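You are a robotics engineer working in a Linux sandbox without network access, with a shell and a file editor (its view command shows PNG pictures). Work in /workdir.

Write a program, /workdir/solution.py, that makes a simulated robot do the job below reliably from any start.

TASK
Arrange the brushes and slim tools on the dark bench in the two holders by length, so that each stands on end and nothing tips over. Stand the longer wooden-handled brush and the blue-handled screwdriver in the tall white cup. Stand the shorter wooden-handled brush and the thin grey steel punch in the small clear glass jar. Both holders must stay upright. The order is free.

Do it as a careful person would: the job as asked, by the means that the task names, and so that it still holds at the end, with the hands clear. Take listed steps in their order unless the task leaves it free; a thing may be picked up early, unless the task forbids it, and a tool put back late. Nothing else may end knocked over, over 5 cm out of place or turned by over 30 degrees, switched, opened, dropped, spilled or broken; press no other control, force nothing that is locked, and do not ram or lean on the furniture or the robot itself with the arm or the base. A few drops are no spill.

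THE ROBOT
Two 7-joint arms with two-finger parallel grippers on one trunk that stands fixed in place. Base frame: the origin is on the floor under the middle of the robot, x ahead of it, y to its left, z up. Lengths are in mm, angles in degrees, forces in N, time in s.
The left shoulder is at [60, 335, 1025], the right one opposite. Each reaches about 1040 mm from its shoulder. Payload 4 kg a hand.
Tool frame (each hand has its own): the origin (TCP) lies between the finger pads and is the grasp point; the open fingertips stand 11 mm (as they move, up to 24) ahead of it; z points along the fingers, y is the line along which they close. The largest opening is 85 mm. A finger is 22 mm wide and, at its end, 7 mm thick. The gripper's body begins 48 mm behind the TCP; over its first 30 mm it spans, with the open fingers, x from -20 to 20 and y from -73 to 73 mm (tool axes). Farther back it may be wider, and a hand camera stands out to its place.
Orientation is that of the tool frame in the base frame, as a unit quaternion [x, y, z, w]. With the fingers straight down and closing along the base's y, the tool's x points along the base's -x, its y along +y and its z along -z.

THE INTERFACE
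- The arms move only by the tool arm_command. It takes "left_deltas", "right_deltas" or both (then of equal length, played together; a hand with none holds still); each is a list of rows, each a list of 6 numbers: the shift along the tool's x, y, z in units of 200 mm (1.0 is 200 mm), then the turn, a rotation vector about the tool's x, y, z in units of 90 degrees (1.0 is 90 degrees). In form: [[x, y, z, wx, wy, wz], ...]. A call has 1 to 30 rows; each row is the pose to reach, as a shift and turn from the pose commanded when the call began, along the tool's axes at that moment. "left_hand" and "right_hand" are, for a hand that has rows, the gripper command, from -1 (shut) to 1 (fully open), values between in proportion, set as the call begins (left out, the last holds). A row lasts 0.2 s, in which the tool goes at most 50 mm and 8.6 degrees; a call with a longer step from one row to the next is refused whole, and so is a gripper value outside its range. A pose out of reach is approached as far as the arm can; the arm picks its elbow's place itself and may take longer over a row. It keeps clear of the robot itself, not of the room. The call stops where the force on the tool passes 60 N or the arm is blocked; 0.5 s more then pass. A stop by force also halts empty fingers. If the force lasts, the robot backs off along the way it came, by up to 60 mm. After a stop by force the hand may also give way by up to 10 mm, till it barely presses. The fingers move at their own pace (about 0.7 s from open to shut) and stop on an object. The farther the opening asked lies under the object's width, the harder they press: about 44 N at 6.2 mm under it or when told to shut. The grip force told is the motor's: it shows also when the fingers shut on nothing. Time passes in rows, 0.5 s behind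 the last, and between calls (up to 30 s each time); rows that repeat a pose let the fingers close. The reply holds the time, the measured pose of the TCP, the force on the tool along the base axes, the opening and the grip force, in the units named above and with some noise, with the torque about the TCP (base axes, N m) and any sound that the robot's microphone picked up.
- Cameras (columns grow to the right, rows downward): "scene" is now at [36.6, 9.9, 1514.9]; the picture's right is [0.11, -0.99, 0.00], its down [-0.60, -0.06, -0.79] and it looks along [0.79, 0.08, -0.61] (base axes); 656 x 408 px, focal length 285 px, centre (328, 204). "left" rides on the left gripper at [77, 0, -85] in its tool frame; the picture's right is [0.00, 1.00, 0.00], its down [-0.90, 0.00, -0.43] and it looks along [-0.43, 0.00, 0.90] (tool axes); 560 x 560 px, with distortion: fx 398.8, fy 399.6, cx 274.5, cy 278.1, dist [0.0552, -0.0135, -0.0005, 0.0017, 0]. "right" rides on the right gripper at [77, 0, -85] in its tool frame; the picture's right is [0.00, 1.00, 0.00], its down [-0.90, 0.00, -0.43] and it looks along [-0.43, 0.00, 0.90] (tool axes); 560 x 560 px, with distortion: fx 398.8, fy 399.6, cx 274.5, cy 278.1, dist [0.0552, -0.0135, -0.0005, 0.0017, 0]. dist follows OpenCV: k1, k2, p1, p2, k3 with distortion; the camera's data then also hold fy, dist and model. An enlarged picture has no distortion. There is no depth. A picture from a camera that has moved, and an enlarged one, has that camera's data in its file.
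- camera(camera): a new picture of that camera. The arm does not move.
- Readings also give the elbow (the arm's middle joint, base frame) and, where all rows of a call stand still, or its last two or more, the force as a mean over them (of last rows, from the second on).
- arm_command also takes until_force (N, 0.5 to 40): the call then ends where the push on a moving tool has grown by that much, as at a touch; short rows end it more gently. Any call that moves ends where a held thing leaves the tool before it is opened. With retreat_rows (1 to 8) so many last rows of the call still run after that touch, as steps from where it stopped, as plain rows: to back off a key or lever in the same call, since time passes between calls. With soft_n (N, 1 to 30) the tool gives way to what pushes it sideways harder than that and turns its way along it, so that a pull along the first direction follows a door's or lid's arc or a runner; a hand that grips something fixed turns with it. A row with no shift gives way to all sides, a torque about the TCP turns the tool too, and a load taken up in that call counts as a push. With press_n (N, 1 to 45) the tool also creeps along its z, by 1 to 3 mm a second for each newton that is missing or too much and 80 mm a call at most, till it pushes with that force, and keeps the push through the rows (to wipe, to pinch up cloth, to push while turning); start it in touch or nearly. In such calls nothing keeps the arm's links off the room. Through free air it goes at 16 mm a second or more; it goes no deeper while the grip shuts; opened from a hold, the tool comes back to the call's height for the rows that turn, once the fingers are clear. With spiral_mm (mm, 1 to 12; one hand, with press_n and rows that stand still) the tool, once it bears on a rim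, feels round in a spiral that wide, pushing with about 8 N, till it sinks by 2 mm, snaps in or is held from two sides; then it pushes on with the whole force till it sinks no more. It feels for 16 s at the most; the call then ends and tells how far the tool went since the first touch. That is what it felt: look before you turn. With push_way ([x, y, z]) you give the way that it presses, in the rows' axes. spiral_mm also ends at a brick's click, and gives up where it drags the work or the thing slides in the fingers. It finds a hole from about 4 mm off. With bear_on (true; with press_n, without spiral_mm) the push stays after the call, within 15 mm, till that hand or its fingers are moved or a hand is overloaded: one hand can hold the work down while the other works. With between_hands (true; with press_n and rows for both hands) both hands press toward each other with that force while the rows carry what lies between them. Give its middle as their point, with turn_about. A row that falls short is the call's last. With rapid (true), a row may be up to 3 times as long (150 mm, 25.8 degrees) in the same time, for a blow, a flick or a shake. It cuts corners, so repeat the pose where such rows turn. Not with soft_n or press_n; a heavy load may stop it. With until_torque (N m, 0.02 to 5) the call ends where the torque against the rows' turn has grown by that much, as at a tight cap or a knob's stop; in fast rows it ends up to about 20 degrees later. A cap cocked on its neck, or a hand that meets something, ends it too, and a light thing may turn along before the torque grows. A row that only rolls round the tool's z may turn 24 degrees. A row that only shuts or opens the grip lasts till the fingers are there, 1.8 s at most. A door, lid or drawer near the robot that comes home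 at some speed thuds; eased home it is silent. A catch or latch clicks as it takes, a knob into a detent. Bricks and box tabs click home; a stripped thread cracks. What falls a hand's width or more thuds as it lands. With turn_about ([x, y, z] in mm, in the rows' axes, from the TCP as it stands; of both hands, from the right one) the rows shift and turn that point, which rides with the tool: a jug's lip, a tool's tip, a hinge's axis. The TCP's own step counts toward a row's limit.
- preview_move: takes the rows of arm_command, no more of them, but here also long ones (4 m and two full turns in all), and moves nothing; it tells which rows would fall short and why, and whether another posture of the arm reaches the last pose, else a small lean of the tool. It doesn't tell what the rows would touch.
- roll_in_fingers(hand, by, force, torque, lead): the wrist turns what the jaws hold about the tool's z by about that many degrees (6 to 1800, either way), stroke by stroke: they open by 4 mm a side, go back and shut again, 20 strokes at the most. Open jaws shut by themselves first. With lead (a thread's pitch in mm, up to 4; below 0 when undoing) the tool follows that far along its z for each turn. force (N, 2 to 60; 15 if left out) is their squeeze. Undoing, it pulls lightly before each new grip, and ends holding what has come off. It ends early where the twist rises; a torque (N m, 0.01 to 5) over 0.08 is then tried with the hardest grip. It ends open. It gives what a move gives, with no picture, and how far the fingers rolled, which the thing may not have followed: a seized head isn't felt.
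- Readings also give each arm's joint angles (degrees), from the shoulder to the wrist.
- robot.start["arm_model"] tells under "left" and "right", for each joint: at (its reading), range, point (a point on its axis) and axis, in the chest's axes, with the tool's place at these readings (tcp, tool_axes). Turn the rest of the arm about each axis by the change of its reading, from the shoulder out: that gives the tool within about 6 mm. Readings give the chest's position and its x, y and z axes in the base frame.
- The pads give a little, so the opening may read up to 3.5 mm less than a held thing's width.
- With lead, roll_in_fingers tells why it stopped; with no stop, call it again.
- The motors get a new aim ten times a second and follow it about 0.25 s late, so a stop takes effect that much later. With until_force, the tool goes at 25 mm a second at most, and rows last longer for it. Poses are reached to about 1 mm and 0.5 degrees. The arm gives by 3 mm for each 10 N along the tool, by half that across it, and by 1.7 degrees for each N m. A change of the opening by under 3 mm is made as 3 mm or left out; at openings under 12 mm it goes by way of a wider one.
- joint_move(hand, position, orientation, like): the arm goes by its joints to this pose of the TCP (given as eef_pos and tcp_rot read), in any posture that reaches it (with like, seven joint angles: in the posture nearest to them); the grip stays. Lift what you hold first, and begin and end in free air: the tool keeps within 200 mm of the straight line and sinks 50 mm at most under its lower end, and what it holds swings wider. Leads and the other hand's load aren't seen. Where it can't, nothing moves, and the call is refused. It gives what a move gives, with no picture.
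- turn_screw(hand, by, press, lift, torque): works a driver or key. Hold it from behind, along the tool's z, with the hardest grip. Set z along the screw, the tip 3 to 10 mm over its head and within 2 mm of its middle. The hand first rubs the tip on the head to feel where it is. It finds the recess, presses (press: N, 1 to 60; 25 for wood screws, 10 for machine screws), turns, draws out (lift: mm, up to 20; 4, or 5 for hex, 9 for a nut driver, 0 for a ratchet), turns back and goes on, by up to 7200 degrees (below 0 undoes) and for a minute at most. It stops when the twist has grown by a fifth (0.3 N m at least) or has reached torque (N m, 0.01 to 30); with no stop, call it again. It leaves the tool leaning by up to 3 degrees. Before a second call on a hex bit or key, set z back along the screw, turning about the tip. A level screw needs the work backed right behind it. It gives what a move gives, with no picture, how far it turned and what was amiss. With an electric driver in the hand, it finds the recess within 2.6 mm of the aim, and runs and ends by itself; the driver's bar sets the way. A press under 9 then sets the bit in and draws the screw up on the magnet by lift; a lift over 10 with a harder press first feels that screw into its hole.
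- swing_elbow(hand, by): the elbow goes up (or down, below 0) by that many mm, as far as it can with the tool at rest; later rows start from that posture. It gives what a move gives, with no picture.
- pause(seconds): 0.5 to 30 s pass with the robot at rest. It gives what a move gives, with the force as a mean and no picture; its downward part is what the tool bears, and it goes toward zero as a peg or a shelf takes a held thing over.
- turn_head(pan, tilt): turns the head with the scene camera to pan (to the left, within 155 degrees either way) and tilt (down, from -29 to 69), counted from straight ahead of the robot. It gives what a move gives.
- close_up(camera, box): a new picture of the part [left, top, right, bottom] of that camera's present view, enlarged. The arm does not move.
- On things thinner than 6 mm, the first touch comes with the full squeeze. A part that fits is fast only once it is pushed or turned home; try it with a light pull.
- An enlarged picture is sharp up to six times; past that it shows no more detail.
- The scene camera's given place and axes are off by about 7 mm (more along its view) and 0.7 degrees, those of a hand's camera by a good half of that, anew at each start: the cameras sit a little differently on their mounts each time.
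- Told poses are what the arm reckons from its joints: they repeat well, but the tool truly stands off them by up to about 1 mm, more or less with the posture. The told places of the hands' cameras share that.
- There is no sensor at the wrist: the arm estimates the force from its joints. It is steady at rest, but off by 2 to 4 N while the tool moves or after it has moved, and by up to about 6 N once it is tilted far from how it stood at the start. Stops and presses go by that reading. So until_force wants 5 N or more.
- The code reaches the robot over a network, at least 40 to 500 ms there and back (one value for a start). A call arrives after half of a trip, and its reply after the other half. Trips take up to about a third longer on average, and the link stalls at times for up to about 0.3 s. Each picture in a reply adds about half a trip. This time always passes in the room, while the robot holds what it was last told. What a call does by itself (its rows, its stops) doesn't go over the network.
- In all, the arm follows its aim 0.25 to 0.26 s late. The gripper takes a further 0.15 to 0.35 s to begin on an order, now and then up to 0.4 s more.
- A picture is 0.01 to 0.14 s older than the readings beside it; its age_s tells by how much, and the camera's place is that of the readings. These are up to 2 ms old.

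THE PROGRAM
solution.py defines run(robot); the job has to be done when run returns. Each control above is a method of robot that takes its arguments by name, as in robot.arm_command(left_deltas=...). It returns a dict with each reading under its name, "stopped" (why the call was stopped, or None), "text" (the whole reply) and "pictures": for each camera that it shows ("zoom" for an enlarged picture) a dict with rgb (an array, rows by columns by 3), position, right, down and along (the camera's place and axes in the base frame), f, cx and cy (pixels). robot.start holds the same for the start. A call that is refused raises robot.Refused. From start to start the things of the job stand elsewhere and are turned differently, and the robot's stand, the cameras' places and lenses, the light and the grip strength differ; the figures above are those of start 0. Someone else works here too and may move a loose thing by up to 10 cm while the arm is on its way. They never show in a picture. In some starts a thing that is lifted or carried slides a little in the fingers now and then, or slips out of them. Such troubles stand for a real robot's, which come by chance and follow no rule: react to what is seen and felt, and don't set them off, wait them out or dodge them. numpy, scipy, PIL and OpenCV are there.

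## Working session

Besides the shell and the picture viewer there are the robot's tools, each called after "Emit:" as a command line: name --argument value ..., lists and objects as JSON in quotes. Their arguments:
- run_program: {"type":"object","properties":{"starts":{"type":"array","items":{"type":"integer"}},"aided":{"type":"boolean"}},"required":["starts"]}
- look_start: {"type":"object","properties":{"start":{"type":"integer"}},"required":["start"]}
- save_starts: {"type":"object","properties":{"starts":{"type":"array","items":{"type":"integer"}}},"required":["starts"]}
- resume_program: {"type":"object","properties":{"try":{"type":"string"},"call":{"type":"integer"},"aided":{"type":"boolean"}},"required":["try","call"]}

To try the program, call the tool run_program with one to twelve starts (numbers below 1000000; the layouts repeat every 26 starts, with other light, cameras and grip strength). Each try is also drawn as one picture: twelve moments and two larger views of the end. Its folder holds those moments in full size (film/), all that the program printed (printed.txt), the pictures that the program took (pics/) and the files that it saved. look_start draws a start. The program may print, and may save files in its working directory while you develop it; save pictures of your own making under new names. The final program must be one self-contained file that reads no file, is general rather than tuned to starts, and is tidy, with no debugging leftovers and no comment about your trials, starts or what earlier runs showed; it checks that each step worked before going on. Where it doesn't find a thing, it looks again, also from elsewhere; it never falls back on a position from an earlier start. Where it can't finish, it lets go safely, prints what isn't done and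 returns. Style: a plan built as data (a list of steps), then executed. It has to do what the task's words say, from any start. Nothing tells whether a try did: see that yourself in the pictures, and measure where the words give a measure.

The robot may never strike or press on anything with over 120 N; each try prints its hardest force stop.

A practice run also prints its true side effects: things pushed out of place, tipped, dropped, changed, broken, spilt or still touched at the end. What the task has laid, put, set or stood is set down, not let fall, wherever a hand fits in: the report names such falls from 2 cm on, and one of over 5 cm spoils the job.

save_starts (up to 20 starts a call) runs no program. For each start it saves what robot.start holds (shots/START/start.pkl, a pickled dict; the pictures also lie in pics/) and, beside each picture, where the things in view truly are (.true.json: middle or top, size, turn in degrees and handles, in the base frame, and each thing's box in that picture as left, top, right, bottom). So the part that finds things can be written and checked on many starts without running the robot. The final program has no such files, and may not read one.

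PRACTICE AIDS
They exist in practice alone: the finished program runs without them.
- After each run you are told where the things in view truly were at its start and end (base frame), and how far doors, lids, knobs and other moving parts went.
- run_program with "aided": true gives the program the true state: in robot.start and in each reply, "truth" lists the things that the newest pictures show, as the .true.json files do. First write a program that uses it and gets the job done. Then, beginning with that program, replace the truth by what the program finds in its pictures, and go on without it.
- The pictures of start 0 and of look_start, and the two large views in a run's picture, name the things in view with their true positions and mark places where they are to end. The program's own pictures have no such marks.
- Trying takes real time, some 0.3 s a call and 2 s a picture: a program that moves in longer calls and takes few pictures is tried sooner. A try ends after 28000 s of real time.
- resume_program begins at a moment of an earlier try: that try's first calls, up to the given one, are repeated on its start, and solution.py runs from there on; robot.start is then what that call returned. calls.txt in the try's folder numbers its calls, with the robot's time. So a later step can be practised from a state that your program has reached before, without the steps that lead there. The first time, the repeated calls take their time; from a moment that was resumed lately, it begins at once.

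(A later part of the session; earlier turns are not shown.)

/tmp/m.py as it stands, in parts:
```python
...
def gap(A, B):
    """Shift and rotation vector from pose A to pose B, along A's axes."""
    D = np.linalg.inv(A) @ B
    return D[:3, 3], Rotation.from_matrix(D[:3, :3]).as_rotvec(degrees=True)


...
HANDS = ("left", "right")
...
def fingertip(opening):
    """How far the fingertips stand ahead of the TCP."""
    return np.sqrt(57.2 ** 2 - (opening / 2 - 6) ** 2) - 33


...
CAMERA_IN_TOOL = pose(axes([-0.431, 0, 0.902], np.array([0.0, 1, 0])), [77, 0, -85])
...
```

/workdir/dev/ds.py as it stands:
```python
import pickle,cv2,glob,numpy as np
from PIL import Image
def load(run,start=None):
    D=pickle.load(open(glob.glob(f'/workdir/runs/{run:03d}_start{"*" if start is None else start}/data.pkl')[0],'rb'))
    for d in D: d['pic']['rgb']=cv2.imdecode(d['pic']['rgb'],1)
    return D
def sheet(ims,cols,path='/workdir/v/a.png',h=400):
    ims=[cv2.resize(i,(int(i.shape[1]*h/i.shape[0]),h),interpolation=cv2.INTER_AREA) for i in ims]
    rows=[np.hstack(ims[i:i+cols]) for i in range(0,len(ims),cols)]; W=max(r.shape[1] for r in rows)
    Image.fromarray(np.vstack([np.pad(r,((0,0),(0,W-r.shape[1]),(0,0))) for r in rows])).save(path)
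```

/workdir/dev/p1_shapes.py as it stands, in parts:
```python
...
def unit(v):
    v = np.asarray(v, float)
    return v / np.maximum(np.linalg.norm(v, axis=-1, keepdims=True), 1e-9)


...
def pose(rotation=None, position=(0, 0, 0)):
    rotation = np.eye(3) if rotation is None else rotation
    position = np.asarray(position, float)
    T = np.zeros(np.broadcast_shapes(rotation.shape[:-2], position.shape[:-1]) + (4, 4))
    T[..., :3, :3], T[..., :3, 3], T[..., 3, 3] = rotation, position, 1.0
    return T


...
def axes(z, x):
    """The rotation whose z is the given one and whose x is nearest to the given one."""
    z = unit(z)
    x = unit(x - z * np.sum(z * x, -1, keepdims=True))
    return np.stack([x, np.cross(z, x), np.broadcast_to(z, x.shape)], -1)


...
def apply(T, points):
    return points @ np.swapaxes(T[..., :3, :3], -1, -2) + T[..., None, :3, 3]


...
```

View /workdir/v/a.png

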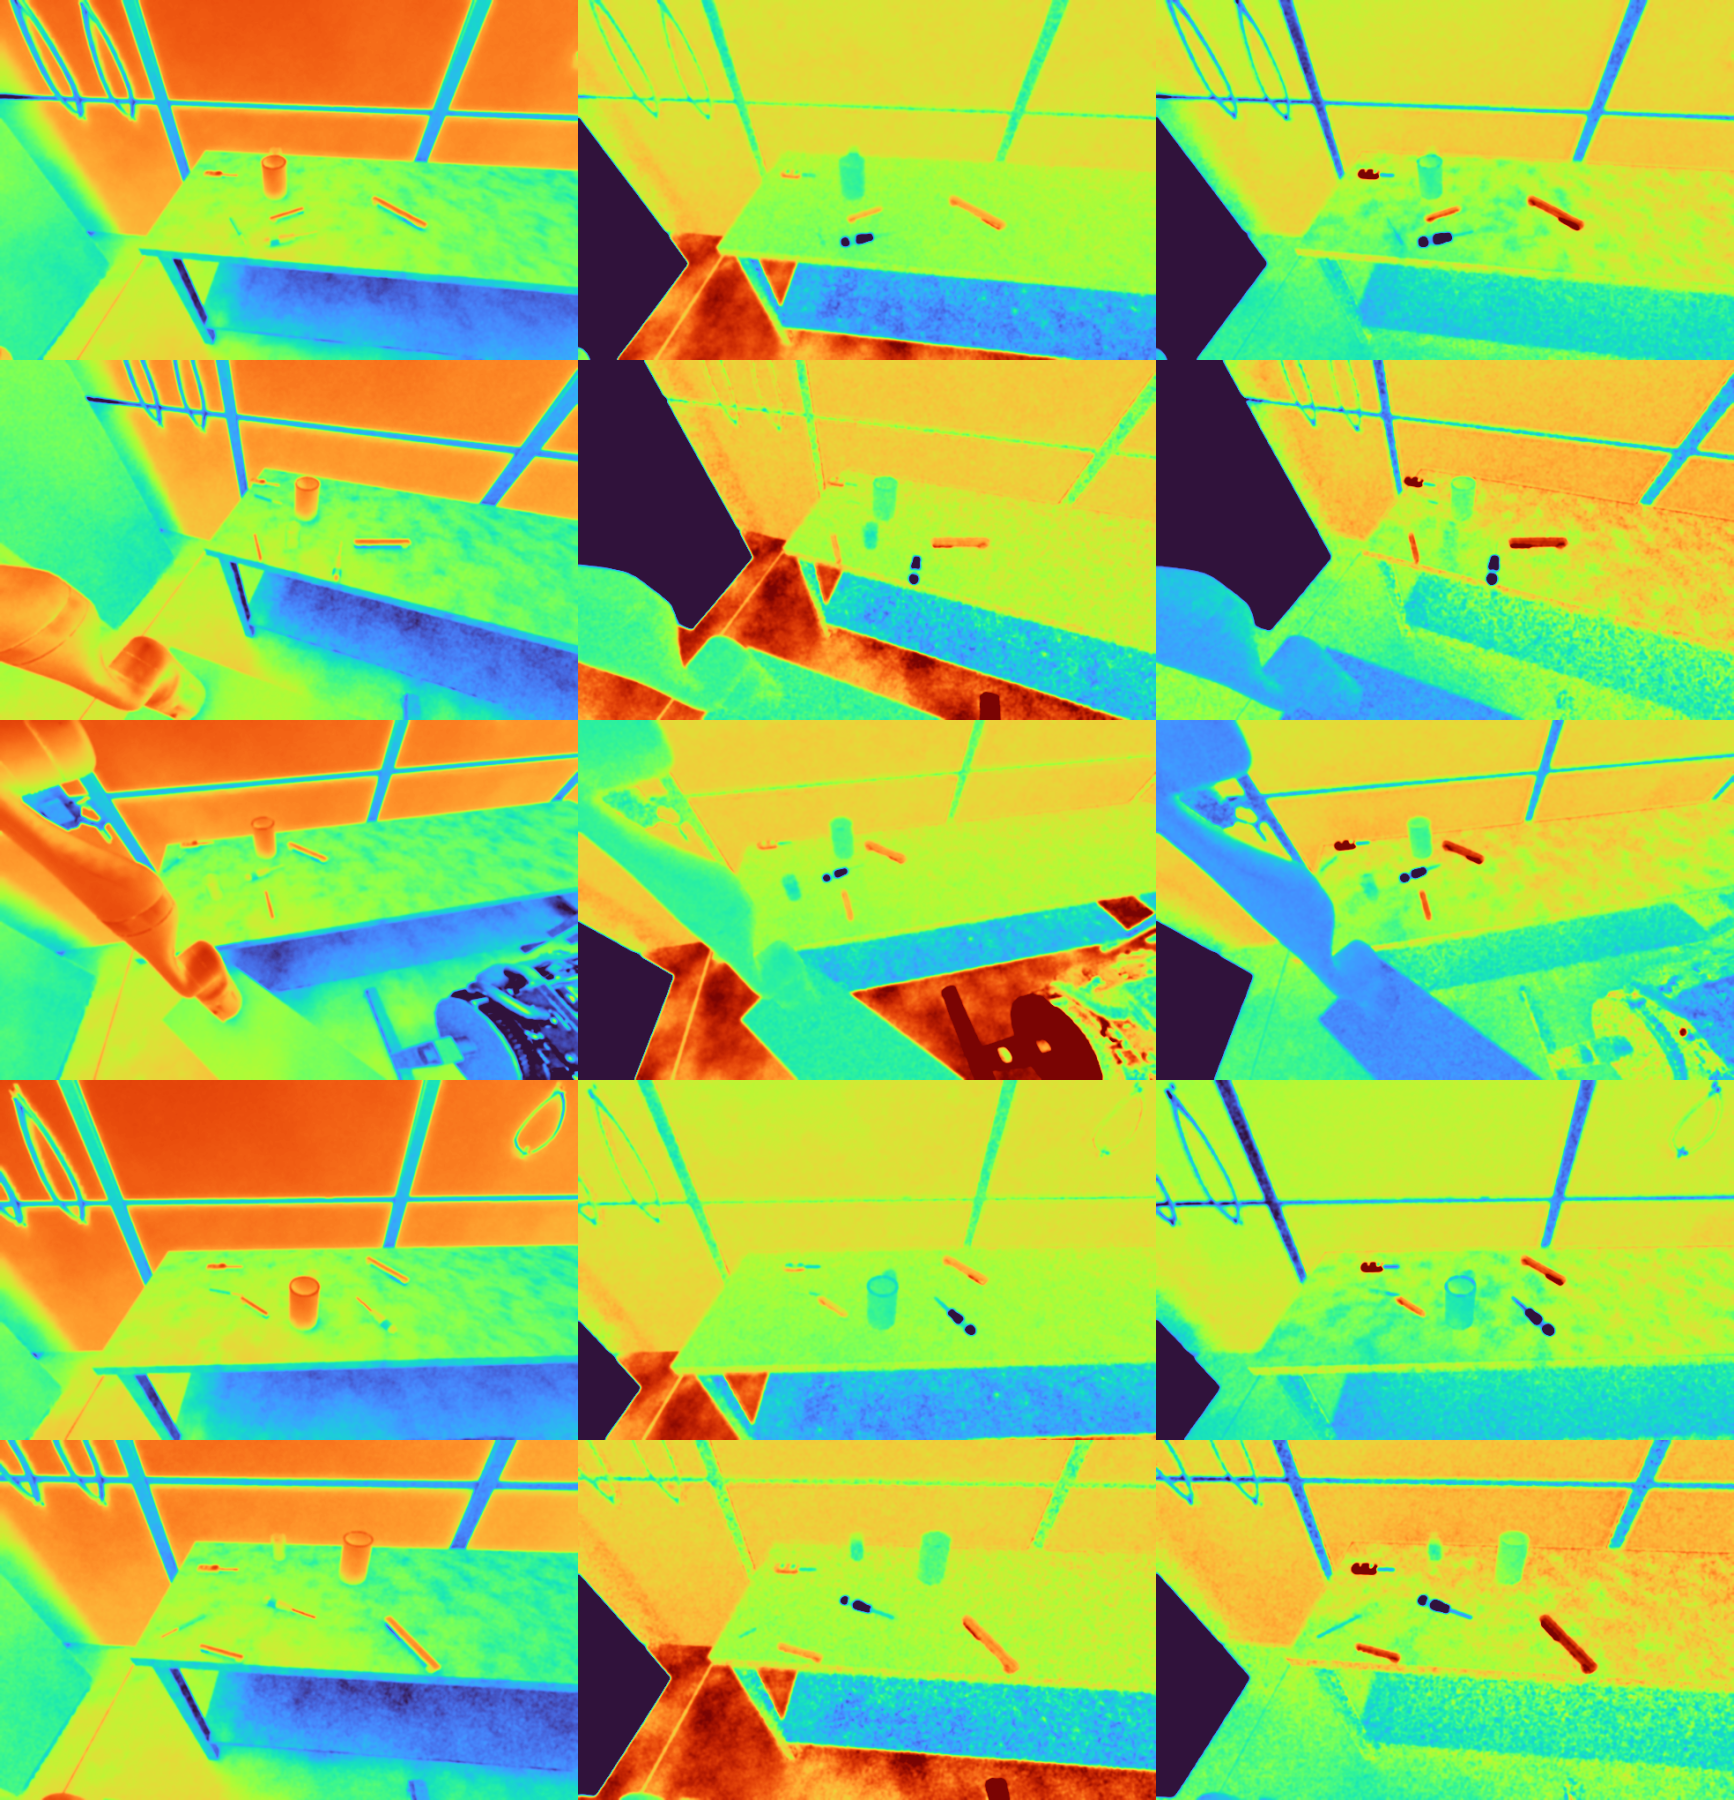

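```bash
cd /workdir && cat > dev/p3_vision.py <<'E'


# ---------------------------------------------------------------- matching shapes to pictures

OPPONENTS = np.array([[1 / 3, 1, 0], [1 / 3, -1, 1], [1 / 3, 0, -1]], np.float32)  # brightness, red, yellow
TINTS = {"wood": (0.6, 3.0, 3.0), "blue": (0.0, -1.2, -1.2), "dark": (-1.6, -2.4, -2.4)}


class View:
    """A picture with its camera, and maps of its edges and colours."""

    def __init__(self, picture, shift=0.0):
        self.origin = np.asarray(picture["position"]) + shift
        self.axes = np.array([picture[name] for name in ("right", "down", "along")])
        self.focal = np.array([picture["f"], picture.get("fy", picture["f"])])
        self.centre = np.array([picture["cx"], picture["cy"]]) - 0.5
        self.dist = picture.get("dist", np.zeros(5))
        self.colours = cv2.GaussianBlur(np.log(picture["rgb"].astype(np.float32) + 10) @ OPPONENTS, (0, 0), 1.0)
        self.open = np.ones(self.colours.shape[:2], np.float32)
        dy, dx = np.gradient(self.colours, axis=(0, 1))
        grain = np.median(dx ** 2 + dy ** 2, axis=(0, 1)) + 1e-6
        xx, yy, xy = ((a * b / grain).sum(-1) for a, b in ((dx, dx), (dy, dy), (dx, dy)))
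        self.edges = np.dstack([yy - xx, -2 * xy]) / (cv2.dilate(xx + yy, np.ones((5, 5))) + 20)[..., None]
        self.blurred = {}

    def project(self, points):
        p = ((points - self.origin) @ self.axes.T).astype(np.float32)
        x, y = (np.clip(p[..., i] / np.maximum(p[..., 2], 1), -2, 2) for i in (0, 1))
        if self.dist.any():
            k1, k2, p1, p2, _ = self.dist.tolist()
            r2 = np.minimum(x * x + y * y, 1.5)
            scale = 1 + r2 * (k1 + k2 * r2) + 2 * p1 * y + 2 * p2 * x
            x, y = x * scale + p2 * r2, y * scale + p1 * r2
        return np.stack([x, y], -1) * self.focal.astype(np.float32) + self.centre.astype(np.float32)

    def on_plane(self, pixels, height):
        rays = np.column_stack([(pixels - self.centre) / self.focal, np.ones(len(pixels))]) @ self.axes
        return self.origin + rays * (height - self.origin[2]) / np.minimum(rays[:, 2:], -0.05)

    def scale(self, point):
        """Pixels for each mm at a point."""
        return self.focal[0] / max((point - self.origin) @ self.axes[2], 50)

    def hide(self, points, margin=4):
        """Leave out what the hull of these points covers."""
        if np.any((points - self.origin) @ self.axes[2] > 10):
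            hull = cv2.convexHull(self.project(points).round().astype(np.int32))
            cv2.polylines(cv2.fillConvexPoly(self.open, hull, 0), [hull], True, 0, 2 * margin)
            self.blurred = {}

    def sample(self, image, pixels):
        flat = pixels.reshape(-1, 2)
        padded = np.pad(flat, ((0, -len(flat) % 1024), (0, 0))).reshape(-1, 1024, 2)
        values = cv2.remap(image, padded, None, cv2.INTER_LINEAR).reshape((-1,) + image.shape[2:])
        return values[:len(flat)].reshape(pixels.shape[:-1] + image.shape[2:])

    def tint(self, colour, width):
        """From 0 to 1: how much a stripe of at most this many pixels stands out in this colour."""
        size = np.ones((int(width) | 1,) * 2, np.uint8)
        stripe = cv2.morphologyEx(self.colours @ np.float32(TINTS[colour]), cv2.MORPH_TOPHAT, size)
        return cv2.GaussianBlur(np.clip(1.4 * stripe - 0.4, 0, 1), (0, 0), width / 16) * self.open

    def match(self, points, directions, blur=0.0):
        """From 0 to 1: how well the picture's edges follow outlines, given as points with their directions."""
        if blur not in self.blurred:
            maps = np.dstack([self.edges * self.open[..., None], self.open])
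            self.blurred[blur] = cv2.GaussianBlur(maps, (0, 0), blur) if blur else maps
        pixels = self.project(points)
        x, y = np.moveaxis(unit(self.project(points + directions) - pixels), -1, 0)
        a, b, seen = np.moveaxis(self.sample(self.blurred[blur], pixels), -1, 0)
        return (a * (x * x - y * y) + b * 2 * x * y).sum(-1) / np.maximum(seen.sum(-1), 0.55 * seen.shape[-1])


def climb(score, start, spread, blurs, count=96):
    """Improve parameters by sampling ever closer round the best ones, on ever sharper edges."""
    chance = np.random.default_rng(0)
    best, scatter = np.array(start, float), np.diag(np.square(spread, dtype=float))
    for blur in blurs:
        steps = chance.standard_normal((count // 2, len(best))) @ np.linalg.cholesky(scatter).T
        steps = np.vstack([steps, -steps])
        steps = steps[np.argsort(-score(best + steps, blur))[:count // 8]]
        best, scatter = best + steps.mean(0), 0.25 * scatter + 0.75 * steps.T @ steps / len(steps)
    return best


ROUGH, FINE = (3, 3, 3, 1.5, 1.5, 1.5), (1.5, 1.5, 1.5, 0, 0, 0, 0, 0, 0, 0)
E
cat > dev/mk.sh <<'E'
cd /workdir/dev; cat p1_shapes.py p2_arm.py p4_plan.py p3_vision.py > /tmp/m.py
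E
bash dev/mk.sh; cat > /tmp/s3.py <<'E'
import sys; sys.path.insert(0,'/workdir/dev'); sys.path.insert(0,'/tmp')
from ds import *
from m import *
ims=[]
for s,h in ((0,'left'),(1,'right'),(5,'left')):
    st=pickle.load(open(f'/workdir/shots/{s}/start.pkl','rb')); pic=st['pictures'][h]
    T=pose(Rotation.from_quat(st[h+'_tcp_rot']).as_matrix(),st[h+'_eef_pos']); w=st[h+'_width']
    v=View(pic); print(pic['f'],pic['cx'],pic['cy'],pic['dist'],apply(np.linalg.inv(T),v.origin[None]).round(1))
    im=cv2.resize((255*(pic['rgb']/255)**0.6).astype(np.uint8),None,fx=3,fy=3,interpolation=cv2.INTER_CUBIC)
    tip=fingertip(w)
    for sg in (1,-1):
        for x,y,z in itertools.product((11,-11),(w/2,w/2+7),(tip,tip-38)):
            u=v.project(apply(T,np.array([[x,sg*y,z]])))[0]; cv2.circle(im,tuple(int(k) for k in (u+.5)*3),2,(255,0,0) if x>0 else (0,255,0),-1)
    ims+=[im[930:1680,:550],im[930:1680,-550:]]
sheet(ims,3,h=750)
E
python3 /tmp/s3.py
```

```text
398.8 274.5 278.1 [ 0.0552 -0.0135 -0.0005  0.0017  0.    ] [[ 77.1   1.4 -84.1]]
398.8 274.5 278.1 [ 0.0552 -0.0135 -0.0005  0.0017  0.    ] [[ 76.8  -0.3 -84.6]]
398.8 274.5 278.1 [ 0.0552 -0.0135 -0.0005  0.0017  0.    ] [[ 77.4   1.5 -84.1]]
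```

View /workdir/v/a.png

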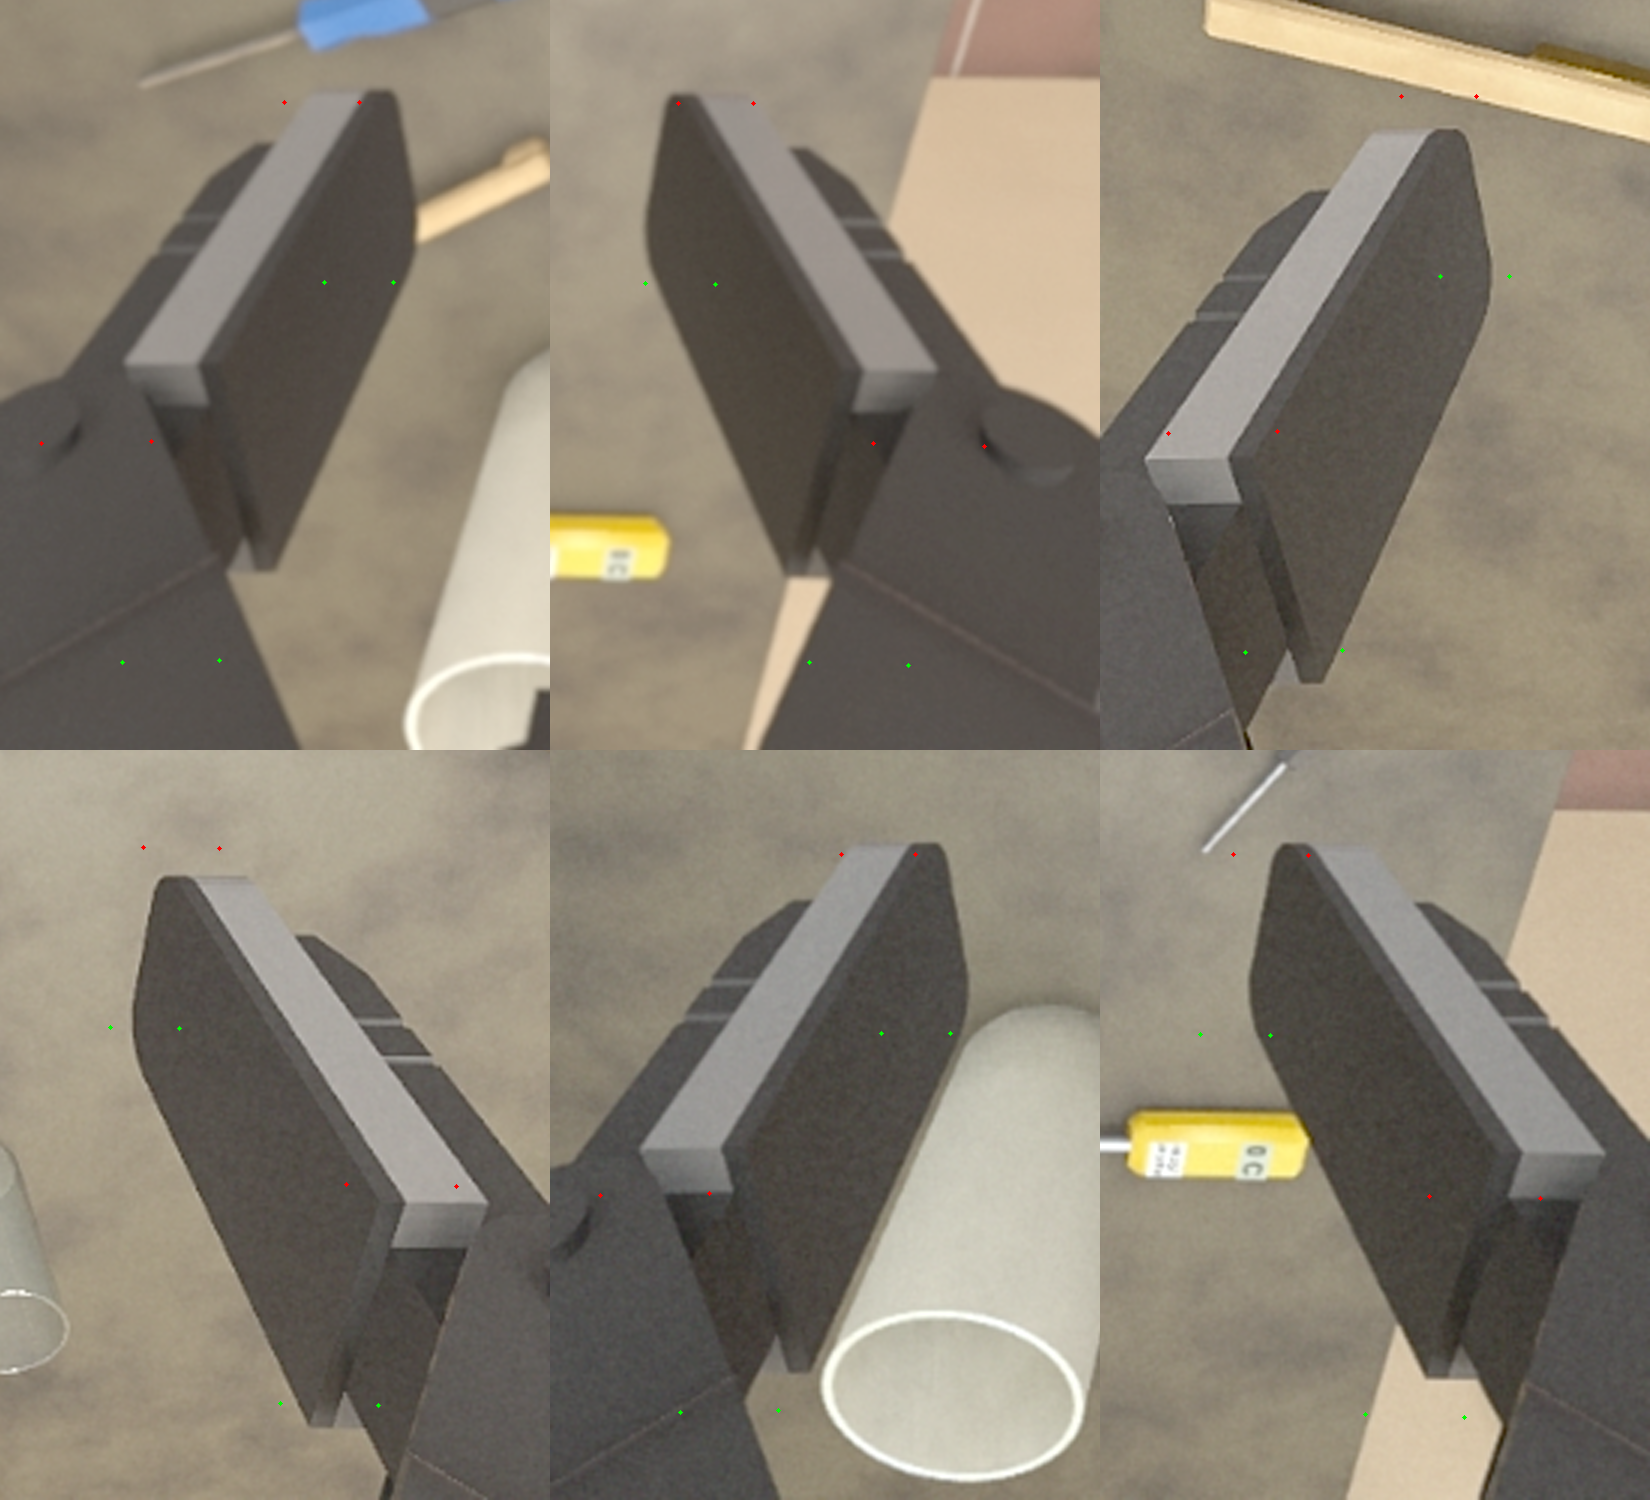

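```bash
cd /workdir && cat > /tmp/s3.py <<'E'
import sys; sys.path.insert(0,'/workdir/dev'); sys.path.insert(0,'/tmp')
from ds import *
from m import *
np.set_printoptions(suppress=True,precision=2,linewidth=160)
for s in (0,7,10):
    D=load(10,s)
    for h in HANDS:
        out=[]
        for d in D:
            if d['camera']==h:
                p=d['pic']; C=np.linalg.inv(d['poses'][h])@pose(np.array([p['right'],p['down'],p['along']]).T,p['position'])
                out.append(np.r_[C[:3,3],gap(CAMERA_IN_TOOL,C)[1]])
        if out: print(s,h,len(out),np.mean(out,0),np.std(out,0),p['f'],p['cx'],p['dist'])
E
python3 /tmp/s3.py
```

```text
0 left 45 [ 77.1    1.48 -84.12   0.05  -0.02  -0.02] [0.23 0.22 0.23 0.07 0.05 0.06] 398.8 274.5 [ 0.06 -0.01 -0.    0.    0.  ]
0 right 13 [ 76.91  -0.2  -84.43   0.04   0.05  -0.02] [0.3  0.34 0.37 0.03 0.04 0.04] 398.8 274.5 [ 0.06 -0.01 -0.    0.    0.  ]
7 left 65 [ 77.1    1.44 -84.13   0.05   0.     0.01] [0.23 0.22 0.22 0.07 0.07 0.05] 398.8 274.5 [ 0.06 -0.01 -0.    0.    0.  ]
10 left 47 [ 77.14   1.42 -84.14   0.08   0.02   0.02] [0.19 0.18 0.19 0.09 0.07 0.08] 398.8 274.5 [ 0.06 -0.01 -0.    0.    0.  ]
10 right 16 [ 76.79  -0.34 -84.54   0.1   -0.05   0.02] [0.21 0.21 0.27 0.07 0.1  0.07] 398.8 274.5 [ 0.06 -0.01 -0.    0.    0.  ]
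```

```bash
cd /workdir && cat > /tmp/s3.py <<'E'
import sys,time; sys.path.insert(0,'/workdir/dev'); sys.path.insert(0,'/tmp')
from ds import *
from m import *
np.set_printoptions(suppress=True,precision=2,linewidth=160)
def lines(w,g):
    far,yi,yo,base,cx,cz=g; tip=fingertip(w); y=w/2
    L=[((11,y+yo,tip-5),(11,y+yo,tip-base),8),((11,y+yi,tip-5),(11,y+yi,tip-base),8),((11,y+yi,tip-base),(11,y+yo,tip-base),6),
       ((-far,y,tip-5),(-far,y,tip-base),8),((-6,y,tip),(6,y,tip),6),((cx,y+1,tip-cz),(cx,y+6,tip-cz),6)]
    P=np.vstack([np.linspace(a,b,n+2)[1:-1] for a,b,n in L]); Dn=np.vstack([[unit(np.subtract(b,a))]*n for a,b,n in L])
    return np.vstack([P,P*[1,-1,1]]),np.vstack([Dn,Dn*[1,-1,1]])
S=[]
for s in range(13):
    st=pickle.load(open(f'/workdir/shots/{s}/start.pkl','rb'))
    for h in HANDS:
        S.append([View(st['pictures'][h]),pose(Rotation.from_quat(st[h+'_tcp_rot']).as_matrix(),st[h+'_eef_pos']),st[h+'_width'],None,s,h])
def fit(v,T,w,g,x0=None):
    P,Dn=lines(w,g); Dn=Dn@T[:3,:3].T
    sc=lambda X,b: v.match(apply(T,P-X[:,None]),Dn,b)
    if x0 is None:
        G=np.array(list(itertools.product(np.arange(-9,9.1,1.5),repeat=3))); x0=G[np.argmax(sc(G,3))]; x=climb(sc,x0,[1.2]*3,FINE)
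    else: x=climb(sc,x0,[.3]*3,(0,)*5,48)
    return x,sc(x[None],0)[0]
g=np.array([11,1.9,7.5,37.5,10,1.0])
for it in range(3):
    R=[fit(*e[:3],g) for e in S]
    for e,r in zip(S,R): e[3]=r[0]
    print(g,np.mean([r[1] for r in R]))
    for k in range(5):
        vals=g[k]+np.array([-.6,-.3,-.1,0,.1,.3,.6]); q=[]
        for val in vals:
            gg=g.copy(); gg[k]=val; q.append(np.mean([fit(*e[:3],gg,e[3])[1] for e in S[::2]]))
        g[k]=vals[np.argmax(q)]
R=[fit(*e[:3],g) for e in S]
for e,r in zip(S,R): print(e[4],e[5],r[0],round(r[1],2))
X=np.array([r[0] for r in R]); print(g,X[::2].mean(0),X[1::2].mean(0),X.std(0))
E
time python3 /tmp/s3.py
```

```text
[11.   1.9  7.5 37.5 10.   1. ] 0.4780704547803447
[10.4  2.2  7.2 36.9  9.9  1. ] 0.6330153011614263
[ 9.8  2.1  7.3 36.6 10.2  1. ] 0.694877912658259
0 left [ 1.22 -1.1  -5.79] 0.74
0 right [ 2.52 -2.49  0.93] 0.61
1 left [-2.07 -4.93  1.99] 0.74
1 right [-0.7  -0.33  3.46] 0.62
2 left [ 4.51  0.3  -6.71] 0.61
2 right [ 3.55 -2.73 -4.28] 0.69
3 left [2.74 2.41 5.16] 0.71
3 right [-1.72 -1.1  -0.19] 0.75
4 left [ 1.35 -0.58 -3.8 ] 0.77
4 right [ 4.28  5.27 -0.9 ] 0.75
5 left [-3.41 -3.29  1.01] 0.75
5 right [ 4.   -3.81 -0.46] 0.71
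6 left [-0.28  0.07 -4.54] 0.71
6 right [-4.03  1.6   2.62] 0.57
7 left [ 1.06 -5.16 -5.57] 0.77
7 right [ 0.25 -1.13  3.85] 0.7
8 left [-0.05  4.46 -3.28] 0.71
8 right [ 5.02 -0.19 -1.71] 0.78
9 left [ 3.71 -4.68  3.15] 0.67
9 right [ 3.87  1.46 -5.93] 0.68
10 left [ 0.22 -2.56 -0.74] 0.65
10 right [-7.38  2.09  5.53] 0.73
11 left [ 2.09 -1.97 -1.06] 0.75
11 right [ 1.52  5.36 -1.74] 0.66
12 left [ 3.59 -5.44 -3.79] 0.65
12 right [-2.37 -0.01 -1.09] 0.68
[ 9.9  2.1  7.3 36.5 10.3  1. ] [ 1.13 -1.73 -1.84] [0.68 0.31 0.01] [3.  3.  3.5]
real	0m13.378s
user	0m10.172s
sys	0m1.252s
```

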